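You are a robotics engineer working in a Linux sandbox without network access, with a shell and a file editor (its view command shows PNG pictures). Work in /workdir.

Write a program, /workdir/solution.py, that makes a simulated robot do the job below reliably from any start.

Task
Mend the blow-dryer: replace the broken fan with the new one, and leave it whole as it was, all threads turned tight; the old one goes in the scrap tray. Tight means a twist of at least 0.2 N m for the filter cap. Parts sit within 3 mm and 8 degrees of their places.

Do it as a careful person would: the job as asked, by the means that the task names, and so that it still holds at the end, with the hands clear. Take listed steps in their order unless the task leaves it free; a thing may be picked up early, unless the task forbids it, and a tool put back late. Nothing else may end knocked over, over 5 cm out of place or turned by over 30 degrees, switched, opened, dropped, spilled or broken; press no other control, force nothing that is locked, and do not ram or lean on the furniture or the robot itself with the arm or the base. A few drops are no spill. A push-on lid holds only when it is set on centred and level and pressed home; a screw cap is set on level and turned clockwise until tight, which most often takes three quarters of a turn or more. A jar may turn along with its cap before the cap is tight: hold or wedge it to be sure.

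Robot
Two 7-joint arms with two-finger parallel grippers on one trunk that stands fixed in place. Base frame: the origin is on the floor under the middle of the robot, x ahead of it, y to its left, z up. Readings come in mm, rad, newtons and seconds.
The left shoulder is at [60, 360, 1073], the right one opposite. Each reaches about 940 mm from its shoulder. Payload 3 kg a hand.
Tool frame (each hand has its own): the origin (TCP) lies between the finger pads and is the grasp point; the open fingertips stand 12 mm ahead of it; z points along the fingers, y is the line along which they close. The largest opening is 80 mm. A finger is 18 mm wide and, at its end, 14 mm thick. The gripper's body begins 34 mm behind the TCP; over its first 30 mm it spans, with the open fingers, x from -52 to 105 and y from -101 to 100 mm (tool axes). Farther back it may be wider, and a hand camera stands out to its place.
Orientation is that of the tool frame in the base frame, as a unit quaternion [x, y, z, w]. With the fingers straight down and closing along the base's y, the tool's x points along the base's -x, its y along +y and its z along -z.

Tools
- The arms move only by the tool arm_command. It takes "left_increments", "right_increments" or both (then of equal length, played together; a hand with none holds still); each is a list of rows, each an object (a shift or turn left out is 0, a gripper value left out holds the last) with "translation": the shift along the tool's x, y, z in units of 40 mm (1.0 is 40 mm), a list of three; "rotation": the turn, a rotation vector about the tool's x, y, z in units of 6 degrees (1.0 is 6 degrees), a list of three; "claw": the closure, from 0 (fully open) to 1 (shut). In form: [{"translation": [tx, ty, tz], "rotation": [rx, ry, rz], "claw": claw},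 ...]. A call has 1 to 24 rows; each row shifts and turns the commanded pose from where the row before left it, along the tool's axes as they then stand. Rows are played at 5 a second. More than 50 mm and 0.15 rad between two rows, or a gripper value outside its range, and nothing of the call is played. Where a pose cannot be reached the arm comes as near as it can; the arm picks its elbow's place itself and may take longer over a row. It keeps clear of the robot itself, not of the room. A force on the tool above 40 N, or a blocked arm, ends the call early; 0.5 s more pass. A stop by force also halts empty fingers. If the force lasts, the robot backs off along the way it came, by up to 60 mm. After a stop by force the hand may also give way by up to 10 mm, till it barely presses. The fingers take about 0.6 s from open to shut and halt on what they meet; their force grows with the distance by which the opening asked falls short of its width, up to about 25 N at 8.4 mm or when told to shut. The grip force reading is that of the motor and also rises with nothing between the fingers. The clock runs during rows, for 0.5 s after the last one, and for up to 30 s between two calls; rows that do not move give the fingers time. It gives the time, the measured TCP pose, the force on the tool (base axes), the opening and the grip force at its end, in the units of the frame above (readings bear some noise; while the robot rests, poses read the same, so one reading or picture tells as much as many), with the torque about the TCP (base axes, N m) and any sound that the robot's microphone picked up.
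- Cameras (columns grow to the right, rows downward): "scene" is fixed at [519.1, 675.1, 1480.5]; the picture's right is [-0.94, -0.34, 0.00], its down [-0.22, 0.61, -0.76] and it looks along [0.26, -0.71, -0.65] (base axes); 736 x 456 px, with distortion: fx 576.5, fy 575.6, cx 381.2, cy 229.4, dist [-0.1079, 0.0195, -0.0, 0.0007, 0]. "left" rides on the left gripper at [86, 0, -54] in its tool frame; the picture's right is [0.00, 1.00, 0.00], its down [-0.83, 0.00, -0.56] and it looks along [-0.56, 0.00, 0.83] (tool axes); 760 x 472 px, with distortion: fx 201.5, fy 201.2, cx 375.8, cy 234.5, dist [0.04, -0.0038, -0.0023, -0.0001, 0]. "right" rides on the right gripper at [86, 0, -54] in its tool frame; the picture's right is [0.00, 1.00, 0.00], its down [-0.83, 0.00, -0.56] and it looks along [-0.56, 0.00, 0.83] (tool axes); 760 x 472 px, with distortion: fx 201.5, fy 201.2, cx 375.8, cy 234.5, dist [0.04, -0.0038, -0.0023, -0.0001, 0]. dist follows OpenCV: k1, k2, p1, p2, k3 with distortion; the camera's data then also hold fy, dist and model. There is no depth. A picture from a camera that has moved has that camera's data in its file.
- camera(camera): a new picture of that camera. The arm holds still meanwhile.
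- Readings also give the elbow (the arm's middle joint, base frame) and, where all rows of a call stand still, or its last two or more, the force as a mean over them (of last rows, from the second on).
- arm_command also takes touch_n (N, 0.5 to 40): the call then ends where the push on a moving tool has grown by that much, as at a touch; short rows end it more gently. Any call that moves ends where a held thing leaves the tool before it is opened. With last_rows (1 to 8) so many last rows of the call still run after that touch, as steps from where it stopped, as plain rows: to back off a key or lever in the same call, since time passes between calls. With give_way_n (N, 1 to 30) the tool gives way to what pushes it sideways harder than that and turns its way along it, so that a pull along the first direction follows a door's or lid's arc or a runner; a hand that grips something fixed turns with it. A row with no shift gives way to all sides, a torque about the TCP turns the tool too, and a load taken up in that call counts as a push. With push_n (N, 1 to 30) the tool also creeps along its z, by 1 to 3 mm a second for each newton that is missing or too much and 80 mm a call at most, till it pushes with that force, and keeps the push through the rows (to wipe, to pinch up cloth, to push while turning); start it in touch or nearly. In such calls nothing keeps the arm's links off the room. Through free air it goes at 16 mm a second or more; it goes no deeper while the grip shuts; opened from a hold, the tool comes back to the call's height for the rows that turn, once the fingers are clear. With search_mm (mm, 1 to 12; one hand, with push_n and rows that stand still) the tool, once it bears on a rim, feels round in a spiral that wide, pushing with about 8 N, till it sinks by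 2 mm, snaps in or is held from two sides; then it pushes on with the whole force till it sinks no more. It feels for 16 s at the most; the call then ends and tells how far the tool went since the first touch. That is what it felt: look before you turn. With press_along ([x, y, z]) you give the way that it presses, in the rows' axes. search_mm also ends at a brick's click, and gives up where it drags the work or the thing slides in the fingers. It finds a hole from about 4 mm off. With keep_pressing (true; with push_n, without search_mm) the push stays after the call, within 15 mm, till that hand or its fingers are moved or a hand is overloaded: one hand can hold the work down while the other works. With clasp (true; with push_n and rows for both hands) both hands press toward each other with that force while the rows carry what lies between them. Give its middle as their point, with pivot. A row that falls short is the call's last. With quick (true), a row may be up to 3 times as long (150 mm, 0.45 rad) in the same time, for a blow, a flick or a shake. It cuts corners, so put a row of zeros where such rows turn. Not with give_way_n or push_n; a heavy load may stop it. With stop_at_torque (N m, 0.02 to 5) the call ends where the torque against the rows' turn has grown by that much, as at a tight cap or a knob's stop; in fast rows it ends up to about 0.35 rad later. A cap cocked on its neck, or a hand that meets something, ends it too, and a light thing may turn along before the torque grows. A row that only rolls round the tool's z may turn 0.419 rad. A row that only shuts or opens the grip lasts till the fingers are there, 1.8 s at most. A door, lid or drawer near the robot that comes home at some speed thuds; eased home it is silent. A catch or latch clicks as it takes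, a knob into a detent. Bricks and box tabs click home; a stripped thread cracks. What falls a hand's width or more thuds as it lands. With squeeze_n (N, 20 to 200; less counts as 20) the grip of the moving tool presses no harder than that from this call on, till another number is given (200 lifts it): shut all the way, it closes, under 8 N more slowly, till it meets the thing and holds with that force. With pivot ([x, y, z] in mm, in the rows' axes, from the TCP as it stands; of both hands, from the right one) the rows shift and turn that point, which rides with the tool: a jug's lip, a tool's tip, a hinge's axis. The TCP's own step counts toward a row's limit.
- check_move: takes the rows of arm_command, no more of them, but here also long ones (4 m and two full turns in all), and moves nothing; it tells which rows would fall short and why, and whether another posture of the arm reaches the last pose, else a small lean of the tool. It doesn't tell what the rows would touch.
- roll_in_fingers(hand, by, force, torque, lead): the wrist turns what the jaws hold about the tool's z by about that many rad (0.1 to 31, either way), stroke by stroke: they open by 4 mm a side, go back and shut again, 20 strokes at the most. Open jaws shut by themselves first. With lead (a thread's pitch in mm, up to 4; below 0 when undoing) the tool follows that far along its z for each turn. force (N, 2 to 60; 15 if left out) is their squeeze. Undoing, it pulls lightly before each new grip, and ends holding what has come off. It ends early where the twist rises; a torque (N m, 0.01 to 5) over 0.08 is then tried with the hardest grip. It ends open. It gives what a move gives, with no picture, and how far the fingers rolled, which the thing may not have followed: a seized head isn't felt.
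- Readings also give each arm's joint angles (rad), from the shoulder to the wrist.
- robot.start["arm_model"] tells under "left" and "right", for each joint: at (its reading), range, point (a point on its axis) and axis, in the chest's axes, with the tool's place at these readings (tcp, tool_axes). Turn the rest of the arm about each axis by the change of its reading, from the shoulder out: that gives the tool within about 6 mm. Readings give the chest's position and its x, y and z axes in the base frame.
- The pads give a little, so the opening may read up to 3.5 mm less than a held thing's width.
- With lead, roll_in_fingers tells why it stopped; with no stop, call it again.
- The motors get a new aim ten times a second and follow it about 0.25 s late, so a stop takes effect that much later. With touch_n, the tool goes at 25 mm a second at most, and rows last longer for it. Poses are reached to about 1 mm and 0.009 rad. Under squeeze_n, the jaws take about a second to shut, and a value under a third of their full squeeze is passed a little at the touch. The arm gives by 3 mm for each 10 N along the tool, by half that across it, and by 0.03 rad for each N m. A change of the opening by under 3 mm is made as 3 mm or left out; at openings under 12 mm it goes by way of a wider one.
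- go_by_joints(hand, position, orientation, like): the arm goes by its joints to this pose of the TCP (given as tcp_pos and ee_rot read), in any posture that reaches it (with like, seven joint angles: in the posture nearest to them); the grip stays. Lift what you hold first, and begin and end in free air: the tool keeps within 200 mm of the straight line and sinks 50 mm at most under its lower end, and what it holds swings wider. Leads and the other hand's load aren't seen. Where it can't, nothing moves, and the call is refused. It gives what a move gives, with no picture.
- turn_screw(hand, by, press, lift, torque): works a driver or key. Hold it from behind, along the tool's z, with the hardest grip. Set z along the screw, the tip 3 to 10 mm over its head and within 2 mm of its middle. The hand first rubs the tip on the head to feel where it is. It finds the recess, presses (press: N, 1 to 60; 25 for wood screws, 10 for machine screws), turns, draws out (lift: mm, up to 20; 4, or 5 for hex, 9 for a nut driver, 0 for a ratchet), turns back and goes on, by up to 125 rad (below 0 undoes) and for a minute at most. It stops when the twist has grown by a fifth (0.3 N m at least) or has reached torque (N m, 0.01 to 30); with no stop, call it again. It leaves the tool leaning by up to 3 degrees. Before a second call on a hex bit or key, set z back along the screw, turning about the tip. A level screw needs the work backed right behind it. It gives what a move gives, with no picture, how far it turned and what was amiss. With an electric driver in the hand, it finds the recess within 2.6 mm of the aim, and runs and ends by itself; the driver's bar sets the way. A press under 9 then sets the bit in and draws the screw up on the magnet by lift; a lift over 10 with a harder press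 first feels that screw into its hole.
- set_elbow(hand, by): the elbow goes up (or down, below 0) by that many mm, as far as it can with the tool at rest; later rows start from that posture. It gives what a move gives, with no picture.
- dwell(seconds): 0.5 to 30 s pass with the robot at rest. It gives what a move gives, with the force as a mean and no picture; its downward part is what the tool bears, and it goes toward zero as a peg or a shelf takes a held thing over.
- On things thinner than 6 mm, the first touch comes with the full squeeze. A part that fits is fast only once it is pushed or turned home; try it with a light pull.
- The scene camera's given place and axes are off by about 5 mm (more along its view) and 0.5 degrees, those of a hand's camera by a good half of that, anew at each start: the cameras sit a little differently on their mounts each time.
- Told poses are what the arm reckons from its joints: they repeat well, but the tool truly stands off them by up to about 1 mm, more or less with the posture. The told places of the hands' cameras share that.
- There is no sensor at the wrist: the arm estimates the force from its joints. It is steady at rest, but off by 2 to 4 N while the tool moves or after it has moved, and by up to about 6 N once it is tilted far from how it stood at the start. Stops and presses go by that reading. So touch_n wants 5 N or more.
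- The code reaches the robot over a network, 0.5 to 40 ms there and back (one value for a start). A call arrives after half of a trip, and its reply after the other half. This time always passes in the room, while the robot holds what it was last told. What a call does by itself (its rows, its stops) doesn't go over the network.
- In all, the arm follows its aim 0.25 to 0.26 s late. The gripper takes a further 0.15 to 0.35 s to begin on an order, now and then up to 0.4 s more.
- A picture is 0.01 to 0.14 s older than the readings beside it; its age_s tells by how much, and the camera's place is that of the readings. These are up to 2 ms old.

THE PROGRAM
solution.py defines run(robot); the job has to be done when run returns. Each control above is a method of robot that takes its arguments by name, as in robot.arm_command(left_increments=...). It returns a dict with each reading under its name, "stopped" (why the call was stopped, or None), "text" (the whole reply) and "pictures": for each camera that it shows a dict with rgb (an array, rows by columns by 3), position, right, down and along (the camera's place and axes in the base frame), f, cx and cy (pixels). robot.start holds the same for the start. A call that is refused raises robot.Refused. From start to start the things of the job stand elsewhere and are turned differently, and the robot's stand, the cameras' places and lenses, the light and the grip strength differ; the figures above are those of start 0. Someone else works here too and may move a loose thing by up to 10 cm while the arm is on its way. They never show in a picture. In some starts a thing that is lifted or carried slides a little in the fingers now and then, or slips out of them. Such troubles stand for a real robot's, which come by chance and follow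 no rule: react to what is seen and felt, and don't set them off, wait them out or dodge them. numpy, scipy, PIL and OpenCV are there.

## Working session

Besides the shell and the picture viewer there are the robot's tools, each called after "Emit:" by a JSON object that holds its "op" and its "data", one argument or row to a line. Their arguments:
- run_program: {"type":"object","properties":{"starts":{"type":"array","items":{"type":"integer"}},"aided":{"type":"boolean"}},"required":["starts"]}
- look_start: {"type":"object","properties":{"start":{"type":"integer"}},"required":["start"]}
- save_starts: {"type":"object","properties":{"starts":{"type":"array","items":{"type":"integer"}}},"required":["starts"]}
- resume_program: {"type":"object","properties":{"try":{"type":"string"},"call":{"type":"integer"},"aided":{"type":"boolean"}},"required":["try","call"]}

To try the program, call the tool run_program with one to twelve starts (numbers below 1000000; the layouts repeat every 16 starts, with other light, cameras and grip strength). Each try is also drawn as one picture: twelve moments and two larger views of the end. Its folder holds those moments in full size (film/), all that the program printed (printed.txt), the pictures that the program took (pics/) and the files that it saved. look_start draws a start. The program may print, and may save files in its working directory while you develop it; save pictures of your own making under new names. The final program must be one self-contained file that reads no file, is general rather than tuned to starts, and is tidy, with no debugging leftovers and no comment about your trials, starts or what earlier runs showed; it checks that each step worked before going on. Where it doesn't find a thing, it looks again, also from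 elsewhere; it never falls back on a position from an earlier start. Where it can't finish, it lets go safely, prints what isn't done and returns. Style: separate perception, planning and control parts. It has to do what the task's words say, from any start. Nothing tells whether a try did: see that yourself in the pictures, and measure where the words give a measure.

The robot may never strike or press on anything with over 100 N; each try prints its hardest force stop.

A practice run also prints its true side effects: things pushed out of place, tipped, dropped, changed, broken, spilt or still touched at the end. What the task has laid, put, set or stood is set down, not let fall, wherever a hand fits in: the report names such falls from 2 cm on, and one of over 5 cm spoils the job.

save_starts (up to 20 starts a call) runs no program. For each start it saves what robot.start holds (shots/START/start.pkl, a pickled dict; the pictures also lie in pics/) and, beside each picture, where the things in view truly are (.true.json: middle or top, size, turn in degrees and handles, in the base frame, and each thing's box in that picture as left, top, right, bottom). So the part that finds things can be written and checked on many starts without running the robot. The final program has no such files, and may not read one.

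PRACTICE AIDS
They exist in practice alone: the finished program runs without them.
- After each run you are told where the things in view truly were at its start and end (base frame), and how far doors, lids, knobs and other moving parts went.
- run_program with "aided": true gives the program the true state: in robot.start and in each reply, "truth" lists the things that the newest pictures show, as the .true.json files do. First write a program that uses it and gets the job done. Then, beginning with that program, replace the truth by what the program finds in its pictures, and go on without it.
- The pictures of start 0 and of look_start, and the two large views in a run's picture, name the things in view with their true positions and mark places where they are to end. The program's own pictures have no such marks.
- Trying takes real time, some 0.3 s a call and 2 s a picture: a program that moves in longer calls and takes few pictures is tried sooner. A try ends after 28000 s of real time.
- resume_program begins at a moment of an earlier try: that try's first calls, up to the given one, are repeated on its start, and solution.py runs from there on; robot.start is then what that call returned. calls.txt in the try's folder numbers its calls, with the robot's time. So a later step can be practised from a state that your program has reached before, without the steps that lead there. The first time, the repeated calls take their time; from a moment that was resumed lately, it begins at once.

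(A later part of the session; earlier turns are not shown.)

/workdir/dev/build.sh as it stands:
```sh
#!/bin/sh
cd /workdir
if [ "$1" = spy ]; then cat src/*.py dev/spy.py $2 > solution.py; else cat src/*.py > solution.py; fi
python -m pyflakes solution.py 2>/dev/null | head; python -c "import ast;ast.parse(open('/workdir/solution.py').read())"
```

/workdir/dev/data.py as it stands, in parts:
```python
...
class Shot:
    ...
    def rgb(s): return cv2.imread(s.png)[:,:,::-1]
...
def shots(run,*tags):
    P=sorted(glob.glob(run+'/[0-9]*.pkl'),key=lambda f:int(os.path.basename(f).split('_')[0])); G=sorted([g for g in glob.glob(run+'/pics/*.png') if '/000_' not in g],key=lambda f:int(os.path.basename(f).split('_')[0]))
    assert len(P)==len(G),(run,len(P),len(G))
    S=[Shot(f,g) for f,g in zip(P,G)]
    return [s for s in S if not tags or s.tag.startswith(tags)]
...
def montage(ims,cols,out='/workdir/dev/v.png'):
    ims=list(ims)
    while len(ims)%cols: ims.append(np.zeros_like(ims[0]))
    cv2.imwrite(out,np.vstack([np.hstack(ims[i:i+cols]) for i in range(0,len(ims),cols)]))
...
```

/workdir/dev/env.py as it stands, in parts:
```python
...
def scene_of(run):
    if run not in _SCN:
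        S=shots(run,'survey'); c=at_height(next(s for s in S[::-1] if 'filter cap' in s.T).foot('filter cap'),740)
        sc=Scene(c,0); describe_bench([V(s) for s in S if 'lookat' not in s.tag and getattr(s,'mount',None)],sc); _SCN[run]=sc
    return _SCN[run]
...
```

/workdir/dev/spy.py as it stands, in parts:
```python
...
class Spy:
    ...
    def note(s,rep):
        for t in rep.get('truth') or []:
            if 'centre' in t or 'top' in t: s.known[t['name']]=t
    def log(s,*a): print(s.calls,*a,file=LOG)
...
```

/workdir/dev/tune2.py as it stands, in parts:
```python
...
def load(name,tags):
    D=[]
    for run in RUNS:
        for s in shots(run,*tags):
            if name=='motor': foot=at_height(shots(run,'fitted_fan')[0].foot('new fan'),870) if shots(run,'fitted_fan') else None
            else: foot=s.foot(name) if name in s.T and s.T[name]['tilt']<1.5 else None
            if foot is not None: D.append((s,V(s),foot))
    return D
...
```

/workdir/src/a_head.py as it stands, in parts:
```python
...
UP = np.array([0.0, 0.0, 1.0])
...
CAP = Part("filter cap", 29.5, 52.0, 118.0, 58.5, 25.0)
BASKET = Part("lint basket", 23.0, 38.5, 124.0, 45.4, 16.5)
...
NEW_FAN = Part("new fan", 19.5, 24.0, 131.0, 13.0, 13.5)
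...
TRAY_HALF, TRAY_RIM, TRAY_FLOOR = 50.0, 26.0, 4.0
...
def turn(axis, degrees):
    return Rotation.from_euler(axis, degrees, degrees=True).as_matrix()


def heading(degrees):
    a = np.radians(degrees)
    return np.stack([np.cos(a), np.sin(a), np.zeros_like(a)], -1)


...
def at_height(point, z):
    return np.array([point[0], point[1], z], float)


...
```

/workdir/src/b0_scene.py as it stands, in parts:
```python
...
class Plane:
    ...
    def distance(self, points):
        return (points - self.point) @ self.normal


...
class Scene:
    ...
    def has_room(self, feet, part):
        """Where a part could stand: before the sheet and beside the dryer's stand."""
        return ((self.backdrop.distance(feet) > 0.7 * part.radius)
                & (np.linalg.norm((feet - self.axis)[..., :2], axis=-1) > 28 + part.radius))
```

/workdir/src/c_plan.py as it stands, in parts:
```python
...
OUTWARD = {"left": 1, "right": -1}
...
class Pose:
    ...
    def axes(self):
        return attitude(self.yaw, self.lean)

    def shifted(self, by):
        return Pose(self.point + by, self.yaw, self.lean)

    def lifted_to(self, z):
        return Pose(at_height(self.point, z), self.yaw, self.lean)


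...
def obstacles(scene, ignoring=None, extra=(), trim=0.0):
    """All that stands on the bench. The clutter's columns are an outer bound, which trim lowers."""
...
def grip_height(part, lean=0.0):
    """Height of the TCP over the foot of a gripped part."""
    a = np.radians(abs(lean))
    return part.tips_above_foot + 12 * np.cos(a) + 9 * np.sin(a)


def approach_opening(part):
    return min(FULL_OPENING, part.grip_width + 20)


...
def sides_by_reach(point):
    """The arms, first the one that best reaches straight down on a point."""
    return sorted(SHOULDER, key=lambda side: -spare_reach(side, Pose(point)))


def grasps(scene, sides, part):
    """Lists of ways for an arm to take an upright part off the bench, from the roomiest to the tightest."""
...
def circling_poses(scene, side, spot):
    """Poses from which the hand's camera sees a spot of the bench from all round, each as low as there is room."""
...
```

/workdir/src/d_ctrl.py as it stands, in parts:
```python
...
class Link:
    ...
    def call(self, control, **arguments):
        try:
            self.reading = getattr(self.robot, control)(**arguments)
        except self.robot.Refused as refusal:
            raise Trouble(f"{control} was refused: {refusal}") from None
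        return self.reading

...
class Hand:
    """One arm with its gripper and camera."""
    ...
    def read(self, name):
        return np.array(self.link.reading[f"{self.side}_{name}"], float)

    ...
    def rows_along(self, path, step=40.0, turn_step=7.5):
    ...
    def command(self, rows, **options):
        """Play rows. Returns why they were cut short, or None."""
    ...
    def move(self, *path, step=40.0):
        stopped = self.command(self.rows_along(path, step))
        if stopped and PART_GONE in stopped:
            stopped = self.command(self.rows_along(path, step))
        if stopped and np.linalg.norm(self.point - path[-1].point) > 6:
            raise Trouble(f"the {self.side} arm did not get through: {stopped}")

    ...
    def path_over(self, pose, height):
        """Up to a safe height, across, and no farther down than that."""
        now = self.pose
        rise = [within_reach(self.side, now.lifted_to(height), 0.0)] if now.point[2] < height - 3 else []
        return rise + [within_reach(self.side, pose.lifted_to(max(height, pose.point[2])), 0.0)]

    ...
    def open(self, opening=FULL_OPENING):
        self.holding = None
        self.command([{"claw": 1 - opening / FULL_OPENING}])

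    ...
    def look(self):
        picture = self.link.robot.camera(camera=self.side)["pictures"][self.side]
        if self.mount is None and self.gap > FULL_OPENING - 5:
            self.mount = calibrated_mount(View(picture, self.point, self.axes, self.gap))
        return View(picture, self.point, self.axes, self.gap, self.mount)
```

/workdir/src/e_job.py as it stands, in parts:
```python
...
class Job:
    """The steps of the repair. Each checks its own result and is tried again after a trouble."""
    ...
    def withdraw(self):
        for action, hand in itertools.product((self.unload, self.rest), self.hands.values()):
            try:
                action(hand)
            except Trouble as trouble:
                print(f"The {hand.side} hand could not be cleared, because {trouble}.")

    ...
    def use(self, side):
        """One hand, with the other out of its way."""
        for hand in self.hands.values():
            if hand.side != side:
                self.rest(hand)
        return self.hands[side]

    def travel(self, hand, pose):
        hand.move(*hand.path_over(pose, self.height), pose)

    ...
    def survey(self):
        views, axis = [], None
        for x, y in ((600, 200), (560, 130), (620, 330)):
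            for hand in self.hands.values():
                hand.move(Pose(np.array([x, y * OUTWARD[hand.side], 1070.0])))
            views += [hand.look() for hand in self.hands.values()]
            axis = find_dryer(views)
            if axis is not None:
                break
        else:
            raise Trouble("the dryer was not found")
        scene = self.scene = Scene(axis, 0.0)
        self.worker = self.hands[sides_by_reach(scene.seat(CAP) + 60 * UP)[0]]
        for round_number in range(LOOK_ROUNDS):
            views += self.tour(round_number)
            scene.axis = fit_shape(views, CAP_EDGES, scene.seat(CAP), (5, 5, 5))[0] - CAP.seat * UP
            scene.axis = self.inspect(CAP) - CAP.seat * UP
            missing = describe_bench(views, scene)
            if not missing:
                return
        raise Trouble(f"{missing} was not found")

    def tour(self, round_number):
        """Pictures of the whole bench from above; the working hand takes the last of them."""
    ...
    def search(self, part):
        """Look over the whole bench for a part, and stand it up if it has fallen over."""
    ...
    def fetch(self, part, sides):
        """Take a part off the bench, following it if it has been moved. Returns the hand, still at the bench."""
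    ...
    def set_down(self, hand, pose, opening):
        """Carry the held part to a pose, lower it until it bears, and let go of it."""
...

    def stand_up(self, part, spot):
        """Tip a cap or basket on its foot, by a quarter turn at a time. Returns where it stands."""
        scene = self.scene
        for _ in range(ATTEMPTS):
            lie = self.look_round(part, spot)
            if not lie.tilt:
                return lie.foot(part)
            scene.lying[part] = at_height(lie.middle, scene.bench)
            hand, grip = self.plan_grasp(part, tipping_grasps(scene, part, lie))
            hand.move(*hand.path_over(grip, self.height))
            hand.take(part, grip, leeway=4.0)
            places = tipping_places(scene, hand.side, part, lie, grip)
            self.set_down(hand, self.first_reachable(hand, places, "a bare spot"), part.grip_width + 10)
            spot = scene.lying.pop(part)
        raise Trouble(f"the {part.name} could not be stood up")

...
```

View /workdir/dev/v.png

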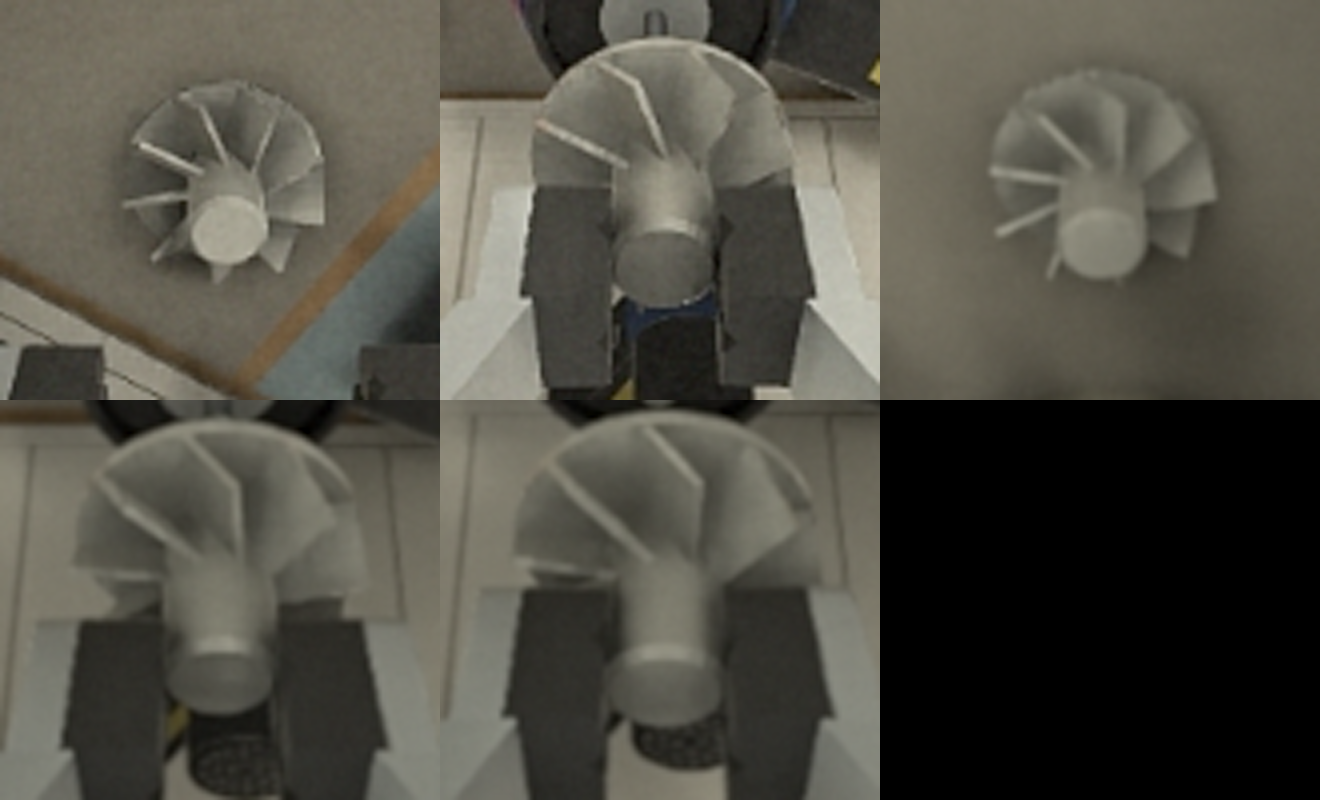

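```bash
cd /workdir; cat > dev/t_fan.py <<'E'

def run(robot):
    global SPY
    SPY=Spy(robot); job=SPY.job=Job(SPY)
    rng=np.random.default_rng(int(np.sum(SPY.start['pictures']['scene']['rgb'][::9,::9])))
    try:
        job.survey(); sc=job.scene; part=NEW_FAN; out=[]
        for k in range(7):
            h=job.fetch(part,sides_by_reach(sc.lying[part])); sc.lying.pop(part)
            z=rng.uniform(120,230); p=sc.axis+(-90,rng.uniform(-40,40),z); d=heading(rng.choice([90,-90])+rng.uniform(-30,30))
            a=Pose(p-60*d,h.pose.yaw,h.pose.lean); h.move(*h.path_over(a,job.height),a)
            rows=h.rows_along([a.shifted(160*d)],40); rows[1]['claw']=1-20/80; h.holding=None
            if rng.random()<.5: rows=[dict(rows[1],translation=[0,0,0])]
            h.command(rows[:3]); SPY.log('THROWN'); h.open()
            job.tour(0); t=SPY.known[part.name]; out.append((round(z),len(rows)>1,t['tilt']))
            sc.lying[part]=at_height(t['centre'],sc.bench)
            if t['tilt']>10:
                print(t,np.array(t['centre'])-sc.axis)
                hand=job.use(sides_by_reach(sc.lying[part])[0])
                for pose in circling_poses(sc,hand.side,sc.lying[part]): job.travel(hand,pose); hand.open(); hand.look()
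                break
    except Exception: print(traceback.format_exc()[-200:])
    print(out)
E
dev/build.sh spy dev/t_fan.py
```

```text
(no output)
```

Emit:
{"op": "run_program", "data": {
  "starts": [4,5,6,7],
  "aided": true
}}

```text
start 4: the program ran to its end; ended at 264 s after 224 calls; force stops 0; side effects: none; picture: runs/030_start4/film.png
truly, at the start (base frame, mm): lint basket middle [728.0, -38.0, 883.0], turned -25.0 degrees; new fan middle [594.0, 69.0, 752.0], turned -91.0 degrees; filter cap middle [728.0, -38.0, 884.0], turned -25.0 degrees; scrap tray top [758.0, -168.0, 744.0], turned -90.0 degrees; capacitor middle [588.0, 285.0, 750.0], turned -90.0 degrees; cord inlet middle [596.0, 205.0, 750.0], turned -90.0 degrees; top shell middle [730.0, 248.0, 763.0], turned -90.0 degrees; cold shot button middle [666.0, 357.0, 750.0], turned -90.0 degrees; switch block middle [596.0, 357.0, 750.0], turned -90.0 degrees; bottom shell middle [690.0, 443.0, 771.0], turned -90.0 degrees; blow-dryer body middle [750.0, 8.0, 813.0], turned -25.0 degrees; little pot middle [613.0, -306.0, 753.0], turned -90.0 degrees; travel dryer leaflet middle [935.0, 445.0, 873.0], turned -90.0 degrees; little funnel middle [703.0, -266.0, 762.0], turned -90.0 degrees; little pot middle [613.0, -386.0, 753.0], turned -90.0 degrees
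truly, at the end (base frame, mm): lint basket middle [728.0, -38.0, 883.0], turned -25.0 degrees; new fan middle [646.0, -53.0, 752.0], turned -97.0 degrees; filter cap middle [728.0, -38.0, 884.0], turned -25.0 degrees; scrap tray top [758.0, -168.0, 744.0], turned -90.0 degrees; little funnel middle [703.0, -266.0, 762.0], turned -90.0 degrees; square shampoo bottle middle [788.0, -266.0, 779.0], turned -82.0 degrees; square lotion bottle middle [708.0, -333.0, 779.0], turned -82.0 degrees; scrap tray middle [758.0, -168.0, 753.0], turned -90.0 degrees; square spray bottle middle [788.0, -333.0, 779.0], turned -82.0 degrees; blow-dryer body middle [750.0, 8.0, 813.0], turned -25.0 degrees; little pot middle [613.0, -306.0, 753.0], turned -90.0 degrees; little pot middle [613.0, -386.0, 753.0], turned -90.0 degrees; switch block middle [596.0, 357.0, 750.0], turned -90.0 degrees; capacitor middle [588.0, 285.0, 750.0], turned -90.0 degrees; dryer repair leaflet middle [939.0, -35.0, 873.0], turned -91.0 degrees; kit caddy middle [738.0, -471.0, 754.0], turned -90.0 degrees
[(122, False, 0), (191, True, 0), (207, True, 0), (177, True, 0), (153, False, 0), (138, True, 0), (145, True, 0)]

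start 5: the program ran to its end; ended at 276 s after 231 calls; force stops 0; side effects: none; picture: runs/030_start5/film.png
truly, at the start (base frame, mm): new fan middle [646.0, 103.0, 752.0], turned -80.0 degrees; filter cap middle [778.0, 62.0, 884.0], turned -25.0 degrees; scrap tray top [808.0, -68.0, 744.0], turned -90.0 degrees; cord inlet middle [646.0, 305.0, 750.0], turned -90.0 degrees; blow-dryer body middle [800.0, 108.0, 813.0], turned -25.0 degrees; capacitor middle [638.0, 385.0, 750.0], turned -90.0 degrees; top shell middle [780.0, 348.0, 763.0], turned -90.0 degrees; switch block middle [646.0, 457.0, 750.0], turned -90.0 degrees; little pot middle [663.0, -206.0, 753.0], turned -90.0 degrees; little pot middle [663.0, -286.0, 753.0], turned -90.0 degrees; cold shot button middle [716.0, 457.0, 750.0], turned -90.0 degrees; square lotion bottle middle [758.0, -233.0, 779.0], turned -82.0 degrees; little funnel middle [753.0, -166.0, 762.0], turned -90.0 degrees
truly, at the end (base frame, mm): new fan middle [685.0, 36.0, 752.0], turned -80.0 degrees; filter cap middle [778.0, 62.0, 884.0], turned -25.0 degrees; scrap tray top [808.0, -68.0, 744.0], turned -90.0 degrees; blow-dryer body middle [800.0, 108.0, 813.0], turned -25.0 degrees; top shell middle [780.0, 348.0, 763.0], turned -90.0 degrees; cord inlet middle [646.0, 305.0, 750.0], turned -90.0 degrees; capacitor middle [638.0, 385.0, 750.0], turned -90.0 degrees; cold shot button middle [716.0, 457.0, 750.0], turned -90.0 degrees; dryer repair leaflet middle [985.0, 62.0, 873.0], turned -90.0 degrees; switch block middle [646.0, 457.0, 750.0], turned -90.0 degrees; pot lid middle [663.0, -456.0, 746.0], turned -90.0 degrees; little pot middle [663.0, -286.0, 753.0], turned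 -90.0 degrees; bottom shell middle [740.0, 543.0, 771.0], turned -90.0 degrees; little pot middle [663.0, -206.0, 753.0], turned -90.0 degrees; scrap tray middle [808.0, -68.0, 753.0], turned -90.0 degrees; travel dryer leaflet middle [985.0, 545.0, 873.0], turned -90.0 degrees
[(165, True, 0), (203, False, 0), (145, False, 0), (149, True, 0), (214, False, 0), (133, False, 0), (139, True, 0)]

start 6: the program ran to its end; ended at 245 s after 210 calls; force stops 0; side effects: none; picture: runs/030_start6/film.png
truly, at the start (base frame, mm): new fan middle [574.0, 135.0, 752.0], turned -119.0 degrees; filter cap middle [728.0, 12.0, 884.0], turned -25.0 degrees; scrap tray top [758.0, -118.0, 744.0], turned -90.0 degrees; little funnel middle [703.0, -216.0, 762.0], turned -90.0 degrees; square lotion bottle middle [708.0, -283.0, 779.0], turned -82.0 degrees; little pot middle [613.0, -256.0, 753.0], turned -90.0 degrees; cord inlet middle [596.0, 255.0, 750.0], turned -90.0 degrees; square shampoo bottle middle [788.0, -216.0, 779.0], turned -82.0 degrees; square spray bottle middle [788.0, -283.0, 779.0], turned -82.0 degrees; little pot middle [613.0, -336.0, 753.0], turned -90.0 degrees; capacitor middle [588.0, 335.0, 750.0], turned -90.0 degrees; scrap tray middle [758.0, -118.0, 753.0], turned -90.0 degrees; blow-dryer body middle [750.0, 58.0, 813.0], turned -25.0 degrees; kit caddy middle [738.0, -421.0, 754.0], turned -90.0 degrees; switch block middle [596.0, 407.0, 750.0], turned -90.0 degrees; top shell middle [730.0, 298.0, 763.0], turned -90.0 degrees
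truly, at the end (base frame, mm): new fan middle [616.0, 54.0, 752.0], turned 10.0 degrees; filter cap middle [728.0, 12.0, 884.0], turned -25.0 degrees; scrap tray top [758.0, -118.0, 744.0], turned -90.0 degrees; blow-dryer body middle [750.0, 58.0, 813.0], turned -25.0 degrees; cord inlet middle [596.0, 255.0, 750.0], turned -90.0 degrees; scrap tray middle [758.0, -118.0, 753.0], turned -90.0 degrees; dryer repair leaflet middle [934.0, 29.0, 873.0], turned -89.0 degrees; top shell middle [730.0, 298.0, 763.0], turned -90.0 degrees; capacitor middle [588.0, 335.0, 750.0], turned -90.0 degrees; little funnel middle [703.0, -216.0, 762.0], turned -90.0 degrees; little pot middle [613.0, -336.0, 753.0], turned -90.0 degrees; little pot middle [613.0, -256.0, 753.0], turned -90.0 degrees; pot lid middle [613.0, -506.0, 746.0], turned -90.0 degrees; square shampoo bottle middle [788.0, -216.0, 779.0], turned -82.0 degrees; square lotion bottle middle [708.0, -283.0, 779.0], turned -82.0 degrees; cold shot button middle [666.0, 406.0, 750.0], turned -90.0 degrees
{'name': 'new fan', 'centre': [616.0, 54.0, 752.0], 'size': [39.0, 39.0, 24.0], 'yaw': 10.0, 'tilt': 180, 'foot_top_z': [740.0, 764.0]} [-111.5   42.1   11.8]
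[(124, False, 0), (127, True, 0), (126, False, 0), (126, True, 0), (122, False, 0), (224, True, 180)]

start 7: the program ran to its end; ended at 36 s after 30 calls; force stops 0; side effects: none; picture: runs/030_start7/film.png
truly, at the start (base frame, mm): lint basket middle [728.0, 12.0, 883.0], turned -25.0 degrees; new fan middle [739.0, 185.0, 752.0], turned -92.0 degrees; filter cap middle [728.0, 12.0, 884.0], turned -25.0 degrees; scrap tray top [758.0, -118.0, 744.0], turned -90.0 degrees; square lotion bottle middle [708.0, -283.0, 779.0], turned -82.0 degrees; little pot middle [613.0, -256.0, 753.0], turned -90.0 degrees; little funnel middle [703.0, -216.0, 762.0], turned -90.0 degrees; little pot middle [613.0, -336.0, 753.0], turned -90.0 degrees; square spray bottle middle [788.0, -283.0, 779.0], turned -82.0 degrees; cord inlet middle [596.0, 255.0, 750.0], turned -90.0 degrees; square shampoo bottle middle [788.0, -216.0, 779.0], turned -82.0 degrees; capacitor middle [588.0, 335.0, 750.0], turned -90.0 degrees; kit caddy middle [738.0, -421.0, 754.0], turned -90.0 degrees; scrap tray middle [758.0, -118.0, 753.0], turned -90.0 degrees; switch block middle [596.0, 407.0, 750.0], turned -90.0 degrees; pot lid middle [613.0, -506.0, 746.0], turned -90.0 degrees
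truly, at the end (base frame, mm): lint basket middle [728.0, 12.0, 883.0], turned -25.0 degrees; new fan middle [789.0, 163.0, 752.0], turned -87.0 degrees; filter cap middle [728.0, 12.0, 884.0], turned -25.0 degrees; scrap tray top [758.0, -118.0, 744.0], turned -90.0 degrees; top shell middle [730.0, 298.0, 763.0], turned -90.0 degrees; blow-dryer body middle [750.0, 58.0, 813.0], turned -25.0 degrees; cord inlet middle [596.0, 255.0, 750.0], turned -90.0 degrees; capacitor middle [588.0, 335.0, 750.0], turned -90.0 degrees; cold shot button middle [666.0, 406.0, 750.0], turned -90.0 degrees; dryer repair leaflet middle [935.0, 12.0, 873.0], turned -90.0 degrees; scrap tray middle [758.0, -118.0, 753.0], turned -90.0 degrees; bottom shell middle [690.0, 493.0, 771.0], turned -90.0 degrees; little pot middle [613.0, -336.0, 753.0], turned -90.0 degrees; little pot middle [613.0, -256.0, 753.0], turned -90.0 degrees; pot lid middle [613.0, -506.0, 746.0], turned -90.0 degrees; travel dryer leaflet middle [935.0, 495.0, 873.0], turned -90.0 degrees
):
       ~~~~~~~~~~~~~~~^^^^^^^^^^^^^^^
  File "solution.py", line 1395, in has_stayed
    raise Lost(f"the {part.name} is not where it was", before)
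<run_path>.Lost: the new fan is not where it was

[]
```

```bash
cd /workdir
cat runs/030_start7/log.txt | tail -5 | cut -c1-200; tail -4 runs/030_start7/calls.txt | cut -c1-150; dev/build.sh spy
```

```text
24 find_tray  (array([ 757.3, -118.9,  739.4]), 1.0)  q 0.34 0.3s
24 find_standing new fan [739.8 184.9 739.4] err [ 0.8 -0.1 -0.6] tilt 0 q 0.42 1.1s
25 plan_grasp new fan -> ('left', Pose(point=array([739.8, 184.9, 764.9]), yaw=-75, lean=0))
27 find_standing new fan [738.6 183.3 739.4] err [-0.4 -1.7 -0.6] tilt 0 q 0.39 0.1s
30 find_standing new fan None TRUTH [788. 163. 740.] tilt 0 q 0.39 0.1s
27 33.7 s camera
28 35.0 s arm_command
29 36.4 s arm_command
30 36.5 s camera
```

Emit:
{"op": "resume_program", "data": {
  "try": "030_start7",
  "call": 30,
  "aided": true
}}

```text
start 7: the program ran to its end; ended at 149 s after 41 calls; force stops 0; side effects: sd cover is still touched; picture: runs/031_start7/film.png
truly, at the start (base frame, mm): lint basket middle [728.0, 12.0, 883.0], turned -25.0 degrees; new fan middle [739.0, 185.0, 752.0], turned -92.0 degrees; filter cap middle [728.0, 12.0, 884.0], turned -25.0 degrees; scrap tray top [758.0, -118.0, 744.0], turned -90.0 degrees; square lotion bottle middle [708.0, -283.0, 779.0], turned -82.0 degrees; little pot middle [613.0, -256.0, 753.0], turned -90.0 degrees; little funnel middle [703.0, -216.0, 762.0], turned -90.0 degrees; little pot middle [613.0, -336.0, 753.0], turned -90.0 degrees; square spray bottle middle [788.0, -283.0, 779.0], turned -82.0 degrees; cord inlet middle [596.0, 255.0, 750.0], turned -90.0 degrees; square shampoo bottle middle [788.0, -216.0, 779.0], turned -82.0 degrees; capacitor middle [588.0, 335.0, 750.0], turned -90.0 degrees; kit caddy middle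 [738.0, -421.0, 754.0], turned -90.0 degrees; scrap tray middle [758.0, -118.0, 753.0], turned -90.0 degrees; switch block middle [596.0, 407.0, 750.0], turned -90.0 degrees; pot lid middle [613.0, -506.0, 746.0], turned -90.0 degrees
truly, at the end (base frame, mm): lint basket middle [729.0, 13.0, 883.0], turned -25.0 degrees; new fan middle [792.0, 161.0, 752.0], turned -87.0 degrees; filter cap middle [479.0, 380.0, 1038.0], turned -26.0 degrees; scrap tray top [758.0, -118.0, 744.0], turned -90.0 degrees; capacitor middle [588.0, 335.0, 750.0], turned -90.0 degrees; little pot middle [613.0, -336.0, 753.0], turned -90.0 degrees; cord inlet middle [596.0, 255.0, 750.0], turned -90.0 degrees; little pot middle [613.0, -256.0, 753.0], turned -90.0 degrees; cold shot button middle [666.0, 406.0, 750.0], turned -90.0 degrees; pot lid middle [613.0, -506.0, 746.0], turned -90.0 degrees; square lotion bottle middle [708.0, -283.0, 779.0], turned -82.0 degrees; bottom shell middle [690.0, 493.0, 771.0], turned -90.0 degrees; kit caddy middle [738.0, -421.0, 754.0], turned -90.0 degrees; little funnel middle [703.0, -216.0, 762.0], turned -90.0 degrees; top shell middle [730.0, 298.0, 763.0], turned -90.0 degrees; bottle cap middle [708.0, -556.0, 748.0], turned -90.0 degrees
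Trying again, because the left hand has no clear way to a bare spot.
Trying again, because the left hand has no clear way to a bare spot.
Trying again, because the left hand has no clear way to a bare spot.
Trying again, because the left hand has no clear way to a bare spot.
Trying again, because the left hand has no clear way to a bare spot.
Trying again, because the left hand has no clear way to a bare spot.
Trying again, because the left hand has no clear way to a bare spot.
Could not take off the filter cap, because the left hand has no clear way to a bare spot.
The left hand could not be cleared, because the left hand has no clear way to a bare spot.
Not done: take off the filter cap; take out the lint basket; put the broken fan in the scrap tray; press the new fan on; put the lint basket back; screw the filter cap tight.
```

```bash
cd /workdir; cut -c1-200 runs/031_start7/log.txt | head -20; cd dev; cat > y4.py <<'E'
from env import *
run='/workdir/runs/031_start7'
S=shots(run,'survey')
montage([s.rgb[:,:,::-1] for s in S if 'lookat' not in s.tag][:8:2][:4],2)
print([(s.call,s.side,s.gap,bool(s.mount)) for s in S])
E
python y4.py
```

```text
4 find_dryer  [728.7   9.1 742. ]  q 0.36 0.3s
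24 find_seated filter cap [727.4  11.3 857.1] err [-0.6 -0.7 -0.9] tilt 0 q 0.35 0.3s
24 find_handle  61.0  q 0.35 0.1s
24 find_tray  (array([ 761.1, -119.5,  739.1]), 1.0)  q 0.24 0.4s
24 find_standing new fan [ 552.5 -204.2  739.1] err [-239.5 -365.2   -0.9] tilt 0 q 0.14 0.9s
30 find_seated filter cap [727.3  11.3 857.4] err [-0.7 -0.7 -0.6] tilt 0 q 0.34 0.3s
39    | setaside-takeoff-liftoff-filter ['fingers rolled: -13.963', 'strokes: 5', 'stopped: it has come off its thread and is still held'] left [728.   13.  904.6] F[ 1.5 -0.8 -0.1]
40 TROUBLE the left hand has no clear way to a bare spot
40 TROUBLE the left hand has no clear way to a bare spot
40 TROUBLE the left hand has no clear way to a bare spot
40 TROUBLE the left hand has no clear way to a bare spot
40 TROUBLE the left hand has no clear way to a bare spot
40 TROUBLE the left hand has no clear way to a bare spot
40 TROUBLE the left hand has no clear way to a bare spot
41 END 148.6 {'lint basket': ([729.0, 13.0, 883.0], 0), 'new fan': ([792.0, 161.0, 752.0], 0), 'filter cap': ([479.0, 380.0, 1038.0], 1), 'scrap tray': ([758.0, -118.0, 744.0], None), 'bottle cap': ([Traceback (most recent call last):
  File "/workdir/dev/y4.py", line 3, in <module>
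    S=shots(run,'survey')
  File "/workdir/dev/data.py", line 17, in shots
    assert len(P)==len(G),(run,len(P),len(G))
           ^^^^^^^^^^^^^^
AssertionError: ('/workdir/runs/031_start7', 12, 13)
```

```bash
cd /workdir; python - <<'E'
p='src/e_job.py'; s=open(p).read()
s=s.replace('''                hand.move(Pose(np.array([x, y * OUTWARD[hand.side], 1070.0])))
''','''                self.travel(hand, Pose(np.array([x, y * OUTWARD[hand.side], 1070.0])))
                hand.open()
''')
s=s.replace("itertools.product((self.unload, self.rest), self.hands.values())","itertools.product((self.unload, self.put_back, self.rest), self.hands.values())")
s=s.replace('''    def stand_up(self, part, spot):''','''    def put_back(self, hand):
        """Set what a hand holds down where it was taken."""
        if hand.holding:
            self.set_down(hand, hand.grip, approach_opening(hand.holding))

    def stand_up(self, part, spot):''')
open(p,'w').write(s)
E
dev/build.sh spy
```

```text
(no output)
```

Emit:
{"op": "resume_program", "data": {
  "try": "030_start7",
  "call": 30,
  "aided": true
}}

```text
start 7: the program ran to its end; ended at 409 s after 206 calls; force stops 0; side effects: none; picture: runs/032_start7/film.png
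truly, at the start (base frame, mm): lint basket middle [728.0, 12.0, 883.0], turned -25.0 degrees; new fan middle [739.0, 185.0, 752.0], turned -92.0 degrees; filter cap middle [728.0, 12.0, 884.0], turned -25.0 degrees; scrap tray top [758.0, -118.0, 744.0], turned -90.0 degrees; square lotion bottle middle [708.0, -283.0, 779.0], turned -82.0 degrees; little pot middle [613.0, -256.0, 753.0], turned -90.0 degrees; little funnel middle [703.0, -216.0, 762.0], turned -90.0 degrees; little pot middle [613.0, -336.0, 753.0], turned -90.0 degrees; square spray bottle middle [788.0, -283.0, 779.0], turned -82.0 degrees; cord inlet middle [596.0, 255.0, 750.0], turned -90.0 degrees; square shampoo bottle middle [788.0, -216.0, 779.0], turned -82.0 degrees; capacitor middle [588.0, 335.0, 750.0], turned -90.0 degrees; kit caddy middle [738.0, -421.0, 754.0], turned -90.0 degrees; scrap tray middle [758.0, -118.0, 753.0], turned -90.0 degrees; switch block middle [596.0, 407.0, 750.0], turned -90.0 degrees; pot lid middle [613.0, -506.0, 746.0], turned -90.0 degrees
truly, at the end (base frame, mm): lint basket middle [728.0, 12.0, 883.0], turned -25.0 degrees; filter cap middle [727.0, 12.0, 884.0], turned -28.0 degrees; broken fan middle [757.0, -118.0, 756.0], turned -114.0 degrees; scrap tray top [761.0, -118.0, 744.0], turned -90.0 degrees; capacitor middle [588.0, 335.0, 750.0], turned -90.0 degrees; little pot middle [613.0, -336.0, 753.0], turned -90.0 degrees; cord inlet middle [596.0, 255.0, 750.0], turned -90.0 degrees; little pot middle [613.0, -256.0, 753.0], turned -90.0 degrees; pot lid middle [613.0, -506.0, 746.0], turned -90.0 degrees; cold shot button middle [666.0, 406.0, 750.0], turned -90.0 degrees; square lotion bottle middle [708.0, -283.0, 779.0], turned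 -82.0 degrees; bottom shell middle [690.0, 493.0, 771.0], turned -90.0 degrees; little funnel middle [703.0, -216.0, 762.0], turned -90.0 degrees; kit caddy middle [738.0, -421.0, 754.0], turned -90.0 degrees; top shell middle [730.0, 298.0, 763.0], turned -90.0 degrees; bottle cap middle [708.0, -556.0, 748.0], turned -90.0 degrees
The blow-dryer is mended.
```

```bash
cd /workdir; grep -E "tray|new fan|scrap" runs/032_start7/log.txt | cut -c1-190; cd dev; cat > y5.py <<'E'
import glob,pickle
for f in sorted(glob.glob('/workdir/runs/032_start7/*.pkl')):
    d=pickle.load(open(f,'rb')); T={t['name']+('T' if 'top' in t else ''):t.get('centre') or t.get('top') for t in d['truth']}
    print(f[-40:].split('/')[-1][:22],T.get('scrap trayT'),T.get('new fan'),end=' | ')
E
python y5.py | sed 's/\.0//g' | fold -w 220 | head -30
```

```text
26 find_tray  (array([ 757.8, -119.4,  739.4]), 1.0)  q 0.34 0.4s
26 find_standing new fan [792.3 160.8 739.4] err [ 0.3 -0.2 -0.6] tilt 0 q 0.46 1.2s
79    | scrap-takeoff-pulloff-broken ['stopped in row 8 (left hand): touch, as far along as the tool got'] left [750.9  63.9 860.4] F[ 0.5 -2.  -0.4]
89    | scrap-takeoff-pulloff-broken ['heard: pop'] right [728.4  12.6 930.8] F[ 1.   1.5 -2.3]
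93 first_reachable right the tray -> Pose(point=array([ 757.8, -119.4,  773.1]), yaw=-30, lean=8)
95    inhand scrap-broken [ 5.1  0.2 14.8] tilt 8 gap 12.9
95 find_tray  (array([ 759.4, -118.9,  739.4]), 1.0)  q 0.51 0.2s
97    inhand scrap-broken [ 4.3  0.1 15.5] tilt 8 gap 12.9
97 find_tray  (array([ 760.8, -118.5,  739.4]), -1.0)  q 0.40 0.2s
99    | scrap-setdown-broken ['stopped in row 11 (right hand): touch, as far along as the tool got'] right [ 757.9 -119.1  771.6] F[ 4.1 -0.8  0.3]
103 find_tray  (array([ 763.9, -118.7,  739.4]), 1.0)  q 0.44 0.2s
112 plan_grasp new fan -> ('left', Pose(point=array([792.3, 160.8, 766.2]), yaw=45, lean=-10))
114 find_standing new fan [791.5 161.1 739.4] err [-0.5  0.1 -0.6] tilt 0 q 0.41 0.1s
117 find_standing new fan [791.5 162.2 739.4] err [-0.5  1.2 -0.6] tilt 0 q 0.43 0.1s
128 find_held new fan [-4.8 -0.1 27.7] ref [-5.6  0.  27.6] q 0.42 0.0s
148 find_seated new fan [727.6  11.3 871.5] err [-0.4 -0.7  0.5] tilt 0 q 0.58 0.2s
206 END 409.4 {'lint basket': ([728.0, 12.0, 883.0], 0), 'new fan': ([728.0, 12.0, 883.0], 0), 'filter cap': ([727.0, 12.0, 884.0], 0), 'scrap tray': ([761.0, -118.0, 744.0], None), 'bottle 
005_survey-.pkl [758, -118, 744] [792, 161, 752] | 006_survey-.pkl [758, -118, 744] [792, 161, 752] | 009_survey-tour-.pkl [758, -118, 744] [792, 161, 752] | 011_survey-tour-.pkl [758, -118, 744] [792, 161, 752] | 013_su
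rvey-tour-.pkl [758, -118, 744] [792, 161, 752] | 016_survey-tour-.pkl [758, -118, 744] [792, 161, 752] | 018_survey-tour-.pkl [758, -118, 744] [792, 161, 752] | 020_survey-tour-.pkl [758, -118, 744] [792, 161, 752] | 23
_survey-inspect-look [758, -118, 744] [792, 161, 752] | 26_survey-inspect-look [758, -118, 744] [792, 161, 752] | 9_takeoff-inspect-look [758, -118, 744] [792, 161, 752] | 2_takeoff-inspect-look [758, -118, 744] [792, 16
1, 752] | 046_setaside-hasstayed [758, -118, 744] [792, 161, 752] | 049_takeoff-inspect-lo [758, -118, 744] [792, 161, 752] | 052_takeoff-inspect-lo [758, -118, 744] [792, 161, 752] | 068_setaside-hasstayed [758, -118, 7
44] [792, 161, 752] | 1_takeoff-inspect-look [758, -118, 744] [792, 161, 752] | 4_takeoff-inspect-look [758, -118, 744] [792, 161, 752] | 095_scrap-broken.pkl [758, -118, 744] [792, 161, 752] | 097_scrap-broken.pkl [758,
 -118, 744] [792, 161, 752] | 103_scrap-broken.pkl [761, -118, 744] [792, 161, 752] | 104_scrap-hasstayed-br [761, -118, 744] [792, 161, 752] | 108_puton-inspect-look [761, -118, 744] [792, 161, 752] | 111_puton-inspect-
look [761, -118, 744] [792, 161, 752] | 114_puton-fetch-hassta [761, -118, 744] [792, 161, 752] | 117_puton-fetch-hassta [761, -118, 744] [792, 161, 752] | 128_puton-insert-new.p [761, -118, 744] [727, 12, 926] | 145_put
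on-inspect-look [761, -118, 744] [728, 12, 883] | 148_puton-inspect-look [761, -118, 744] [728, 12, 883] | 151_puton-fetch-hassta [761, -118, 744] [728, 12, 883] | 154_puton-fetch-hassta [761, -118, 744] None | 165_puton
-insert-lint. [761, -118, 744] [728, 12, 883] | 176_puton-inspect-look [761, -118, 744] None | 179_puton-inspect-look [761, -118, 744] None | 182_puton-fetch-hassta [761, -118, 744] None | 185_puton-fetch-hassta [761, -1
18, 744] None | 193_puton-insert-filte [761, -118, 744] None | 202_puton-inspect-look [761, -118, 744] None | 205_puton-inspect-look [761, -118, 744] None | 
```

```bash
cd /workdir/dev; cat > cov1.py <<'E'
from env import *
import sys
run='/workdir/runs/'+sys.argv[1]
sc=scene_of(run); sc.lying={}
for part in (NEW_FAN,CAP):
    print(run[-11:],part.name,sc.axis,flush=True)
    for x in np.arange(90,-131,-20):
        row=''
        for y in np.arange(220,-221,-20):
            f=sc.axis+(x,y,0); sc.lying={}
            P=obstacles(sc).points; P=P[P[:,2]<sc.bench+part.height]
            P=P[np.linalg.norm((P-sc.axis)[:,:2]@np.eye(2),axis=1)<400]
            u=(f-sc.axis)@turn('z',sc.handle)
            tray=np.abs((f-sc.tray)@turn('z',sc.tray_yaw))[:2].max()<TRAY_HALF+part.radius
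            if not sc.has_room(f,part) or sc.backdrop.distance(f+part.height*UP)<0.87*part.radius or tray or (abs(u[0]-91)<6+part.radius and abs(u[1])<27+part.radius) or np.hypot(x,y)<36+part.radius: row+=' #'; continue
            sc.lying={part:f}; c=' X'
            for i,(side,poses) in enumerate(grasps(sc,['left','right'],part)):
                if poses: c=' '+'.1234'[i//2]; break
            row+=c
        print('%5d'%x,row,flush=True)
E
time (python cov1.py 029_start7 > /tmp/a.txt 2>&1 & python cov1.py 029_start5 > /tmp/b.txt 2>&1; wait); paste /tmp/a.txt /tmp/b.txt
```

```text
/029_start7 new fan [728.  12. 740.]	/029_start5 new fan [778.  62. 740.]
   90  1 1 1 1 4 X X X X X X X X 4 4 # # # # # # 4 3	   90  # # # # # # # # # # # # # # # # # # # # # 4 4
   70  1 1 2 3 4 X X # # X X X X 4 4 # # # # # # 4 4	   70  2 2 3 4 X X X # # X X X X X # # # # # # # 4 4
   50  4 1 1 3 4 X # # # X # # # 4 4 # # # # # # 4 4	   50  4 1 1 4 4 X # # # X # # # X # # # # # # # 4 4
   30  4 1 1 1 4 4 # # # # # # # # 4 # # # # # # # 2	   30  4 1 1 1 4 4 # # # # # # # # # # # # # # # 1 2
   10  4 1 1 1 1 # # # X # # # # # 4 # # # # # # # 2	   10  4 1 1 1 1 # # # X # # # # # # # # # # # # 1 3
  -10  1 1 1 . 1 1 1 # 4 # # # # # 1 # # # # # # # 2	  -10  1 1 1 . 1 1 1 # 4 # # # # # # # # # # # # 1 3
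  -30  . . . . . 1 1 1 1 # # # # # 1 # # # # # # # 1	  -30  1 . . . . 1 1 1 1 # # # # # # # # # # # # 1 1
  -50  . . . . . . . . 1 1 # # # 1 1 . . . . . . . 1	  -50  . . . . . . . . 1 1 # # # 1 1 1 . . . . . 1 1
  -70  . . . . . . . . 1 1 1 1 1 1 1 . . . . . . . .	  -70  . . . . . . . . 1 1 1 1 1 1 1 . . . . . . . .
  -90  . . . . . . . . . . 1 1 1 . . . . . . . . . .	  -90  . . . . . . . . . . 1 1 1 . . . . . . . . . .
 -110  . . . . . . . . . . . . . . . . . . . . . . .	 -110  . . . . . . . . . . . . . . . . . . . . . . .
 -130  . . . . . . . . . . . . . . . . . . . . . . .	 -130  . . . . . . . . . . . . . . . . . . . . . . .
/029_start7 filter cap [728.  12. 740.]	/029_start5 filter cap [778.  62. 740.]
   90  # # # # # # # # # # # # # # # # # # # # # # #	   90  # # # # # # # # # # # # # # # # # # # # # # #
   70  1 2 2 3 4 X # # # # X X X 4 # # # # # # # # 4	   70  1 1 3 4 4 X # # # # X X X X # # # # # # # # 4
   50  1 1 1 4 4 X # # # # # # # # # # # # # # # # 2	   50  1 1 1 4 4 X # # # # # # # # # # # # # # # # 2
   30  1 1 1 1 4 # # # # # # # # # # # # # # # # # 4	   30  1 1 1 1 4 # # # # # # # # # # # # # # # # # 3
   10  1 1 1 1 4 # # # # # # # # # # # # # # # # # 4	   10  2 1 1 1 4 # # # # # # # # # # # # # # # # # 3
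  -10  1 1 . . 1 1 # # # # # # # # # # # # # # # # 1	  -10  1 1 . . 1 1 # # # # # # # # # # # # # # # # 3
  -30  1 1 . . . 1 1 1 1 # # # # # # # # # # # # # 1	  -30  1 1 . . . 1 1 1 1 # # # # # # # # # # # # # 1
  -50  1 1 . . . . . . 1 # # # # # # # # # # . 1 1 1	  -50  1 1 . . . . . . 1 # # # # # # # # # # # # # 1
  -70  1 1 . . . . . . 1 1 1 1 1 1 1 . . . . 1 1 1 1	  -70  1 1 . . . . . . 1 1 1 1 1 1 1 . . . 1 1 1 1 1
  -90  1 1 . . . . . . . . 1 1 1 . . . . . . . . 1 1	  -90  1 1 . . . . . . . . 1 1 1 . . . . . . . . 1 1
 -110  1 1 . . . . . . . . . . . . . . . . . . . 1 1	 -110  1 1 . . . . . . . . . . . . . . . . . . . 1 1
 -130  1 1 . . . . . . . . . . . . . . . . . . . 1 1	 -130  1 1 . . . . . . . . . . . . . . . . . . 1 1 1
real	8m1.383s
user	13m7.550s
sys	0m0.375s
```

```bash
cd /workdir
cd dev; cat > y6.py <<'E'
from env import *
for run in sorted(glob.glob('/workdir/runs/025_*')+glob.glob('/workdir/runs/029_*')):
    S=shots(run); g=lambda tag,n,i=-1: ([s.T[n]['yaw'] for s in S if tag in s.tag and n in s.T] or [None])[i]
    L=[l for l in open(run+'/log.txt') if 'rolled' in l]
    import re
    print(run[-11:],'cap',g('survey','filter cap'),g('setaside-hasstayed-filter','filter cap'),g('fetch-hasstayed-filter','filter cap'),g('insert-filter','filter cap'),g('lookatdryer-filter','filter cap'),[re.search(r'rolled: (\S+)\'',l).group(1) for l in L],'basket',g('lookatdryer-lint','lint basket',0),g('lookatdryer-lint','lint basket'),'fan',g('lookatdryer-broken','broken fan',0),g('lookatdryer-new','new fan'))
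E
python y6.py
```

```text
025_start23 cap -25.0 -25.0 -25.0 -25.0 -25.0 ['-13.963', '12.427'] basket -25.0 -25.0 fan -25.0 -17.0
025_start26 cap -25.0 154.0 154.0 154.0 154.0 ['-13.439', '12.497'] basket -24.0 -24.0 fan -24.0 -88.0
025_start27 cap -25.0 -66.0 -66.0 -26.0 -27.0 ['-13.963', '12.881'] basket -24.0 -23.0 fan -24.0 -2.0
025_start28 cap -25.0 -25.0 -25.0 -25.0 -27.0 ['-13.963', '12.706'] basket -24.0 -24.0 fan -25.0 -57.0
025_start29 cap -25.0 -26.0 -26.0 -25.0 -26.0 ['-14.137', '12.706'] basket -25.0 -26.0 fan -25.0 -75.0
025_start30 cap -25.0 -27.0 -27.0 -27.0 -28.0 ['-13.963', '12.706'] basket -25.0 -23.0 fan -24.0 -80.0
025_start31 cap -25.0 -26.0 -26.0 -26.0 -26.0 ['-14.137', '12.444'] basket -25.0 -24.0 fan -25.0 -126.0
025_start32 cap -25.0 -25.0 -25.0 -26.0 -25.0 ['-14.137', '12.706'] basket -25.0 -25.0 fan -25.0 -90.0
025_start33 cap -25.0 -26.0 -27.0 -26.0 -28.0 ['-13.963', '12.444'] basket -24.0 -24.0 fan -24.0 -31.0
025_start34 cap -25.0 49.0 49.0 49.0 46.0 ['-13.963', '12.863'] basket -24.0 -24.0 fan -25.0 -113.0
025_start35 cap -25.0 -26.0 -26.0 -26.0 -26.0 ['-13.963', '12.549'] basket -24.0 -24.0 fan -24.0 -111.0
025_start36 cap -25.0 154.0 154.0 154.0 152.0 ['-13.614', '12.514'] basket -25.0 -25.0 fan -25.0 -80.0
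/029_start1 cap -25.0 -26.0 -36.0 -36.0 -36.0 ['-13.963', '12.427'] basket -25.0 -11.0 fan -24.0 -36.0
/029_start2 cap -25.0 -27.0 -27.0 -27.0 -28.0 ['-13.963', '12.531'] basket -24.0 -24.0 fan -25.0 -121.0
/029_start4 cap -25.0 None 154.0 154.0 155.0 ['-13.614', '12.392'] basket -24.0 -24.0 fan -24.0 -77.0
/029_start5 cap -25.0 -26.0 -26.0 -27.0 -27.0 ['-13.963', '12.706'] basket -25.0 -25.0 fan -25.0 -66.0
/029_start6 cap -25.0 None -29.0 -29.0 -31.0 ['-13.963', '12.706'] basket -25.0 -24.0 fan -24.0 -119.0
/029_start7 cap -25.0 None -26.0 -26.0 -27.0 ['-13.963', '12.444'] basket -25.0 -26.0 fan -25.0 -17.0
/029_start8 cap -25.0 -26.0 -86.0 -86.0 -88.0 ['-13.963', '12.863'] basket -24.0 -24.0 fan -24.0 -77.0
/029_start9 cap -25.0 -26.0 -26.0 -26.0 -28.0 ['-13.963', '12.444'] basket -25.0 -26.0 fan -25.0 -62.0
```

```bash
cd /workdir; cat > dev/t_perch.py <<'E'

_cmd=Hand.command; DROP={}
def _command(h,rows,**o):
    D=DROP; part=h.holding; sc=SPY.job.scene
    if not D: D.update(rng=np.random.default_rng(int(np.sum(SPY.start['pictures']['scene']['rgb'][::9,::9]))+SEED),n=Counter())
    if part in (CAP,BASKET,NEW_FAN) and len(rows)>1 and 'translation' in rows[0] and np.linalg.norm((h.point-sc.axis)[:2])<6:
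        dz=(h.axes@sum(np.array(r['translation']) for r in rows)*40)
        key=(part,dz[2]>0)
        if abs(dz[2])>20 and np.linalg.norm(dz[:2])<25 and D['n'][key]<QUOTA.get(key,0):
            D['n'][key]+=1; i=int(D['rng'].uniform(.35,.9)*len(rows)) if dz[2]>0 else int(D['rng'].uniform(0,.3)*len(rows))
            if i: _cmd(h,rows[:i])
            SPY.log('THROW',part.name,key[1],h.point-sc.axis-(part.seat+grip_height(part))*UP)
            h.link.call('arm_command',**{h.side+'_increments':[dict(r,claw=1-(part.grip_width+3)/80) for r in rows[i:i+1]]+[{}]*3})
            t=SPY.r.camera(camera=h.side); SPY.note(t); pickle.dump(dict(pic={},side=h.side,call=SPY.calls,tag='peek',p=None,q=None,gap=0,truth=t['truth']),open(f'{SPY.calls:03d}_zpeek.pkl','wb'))
            t=SPY.known[part.name]; SPY.log('LANDED',np.array(t['centre'])-sc.axis-(part.seat+part.height/2)*UP,t['tilt'])
            h.holding=None; h.move(h.pose.lifted_to(SPY.job.height)); h.holding=part
            return _cmd(h,[{'claw':1.0}])
    return _cmd(h,rows,**o)
Hand.command=_command
SEED=1
QUOTA={(CAP,True):1,(BASKET,True):2,(NEW_FAN,False):1,(BASKET,False):2,(CAP,False):1}
E
dev/build.sh spy dev/t_perch.py
```

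```text
(no output)
```

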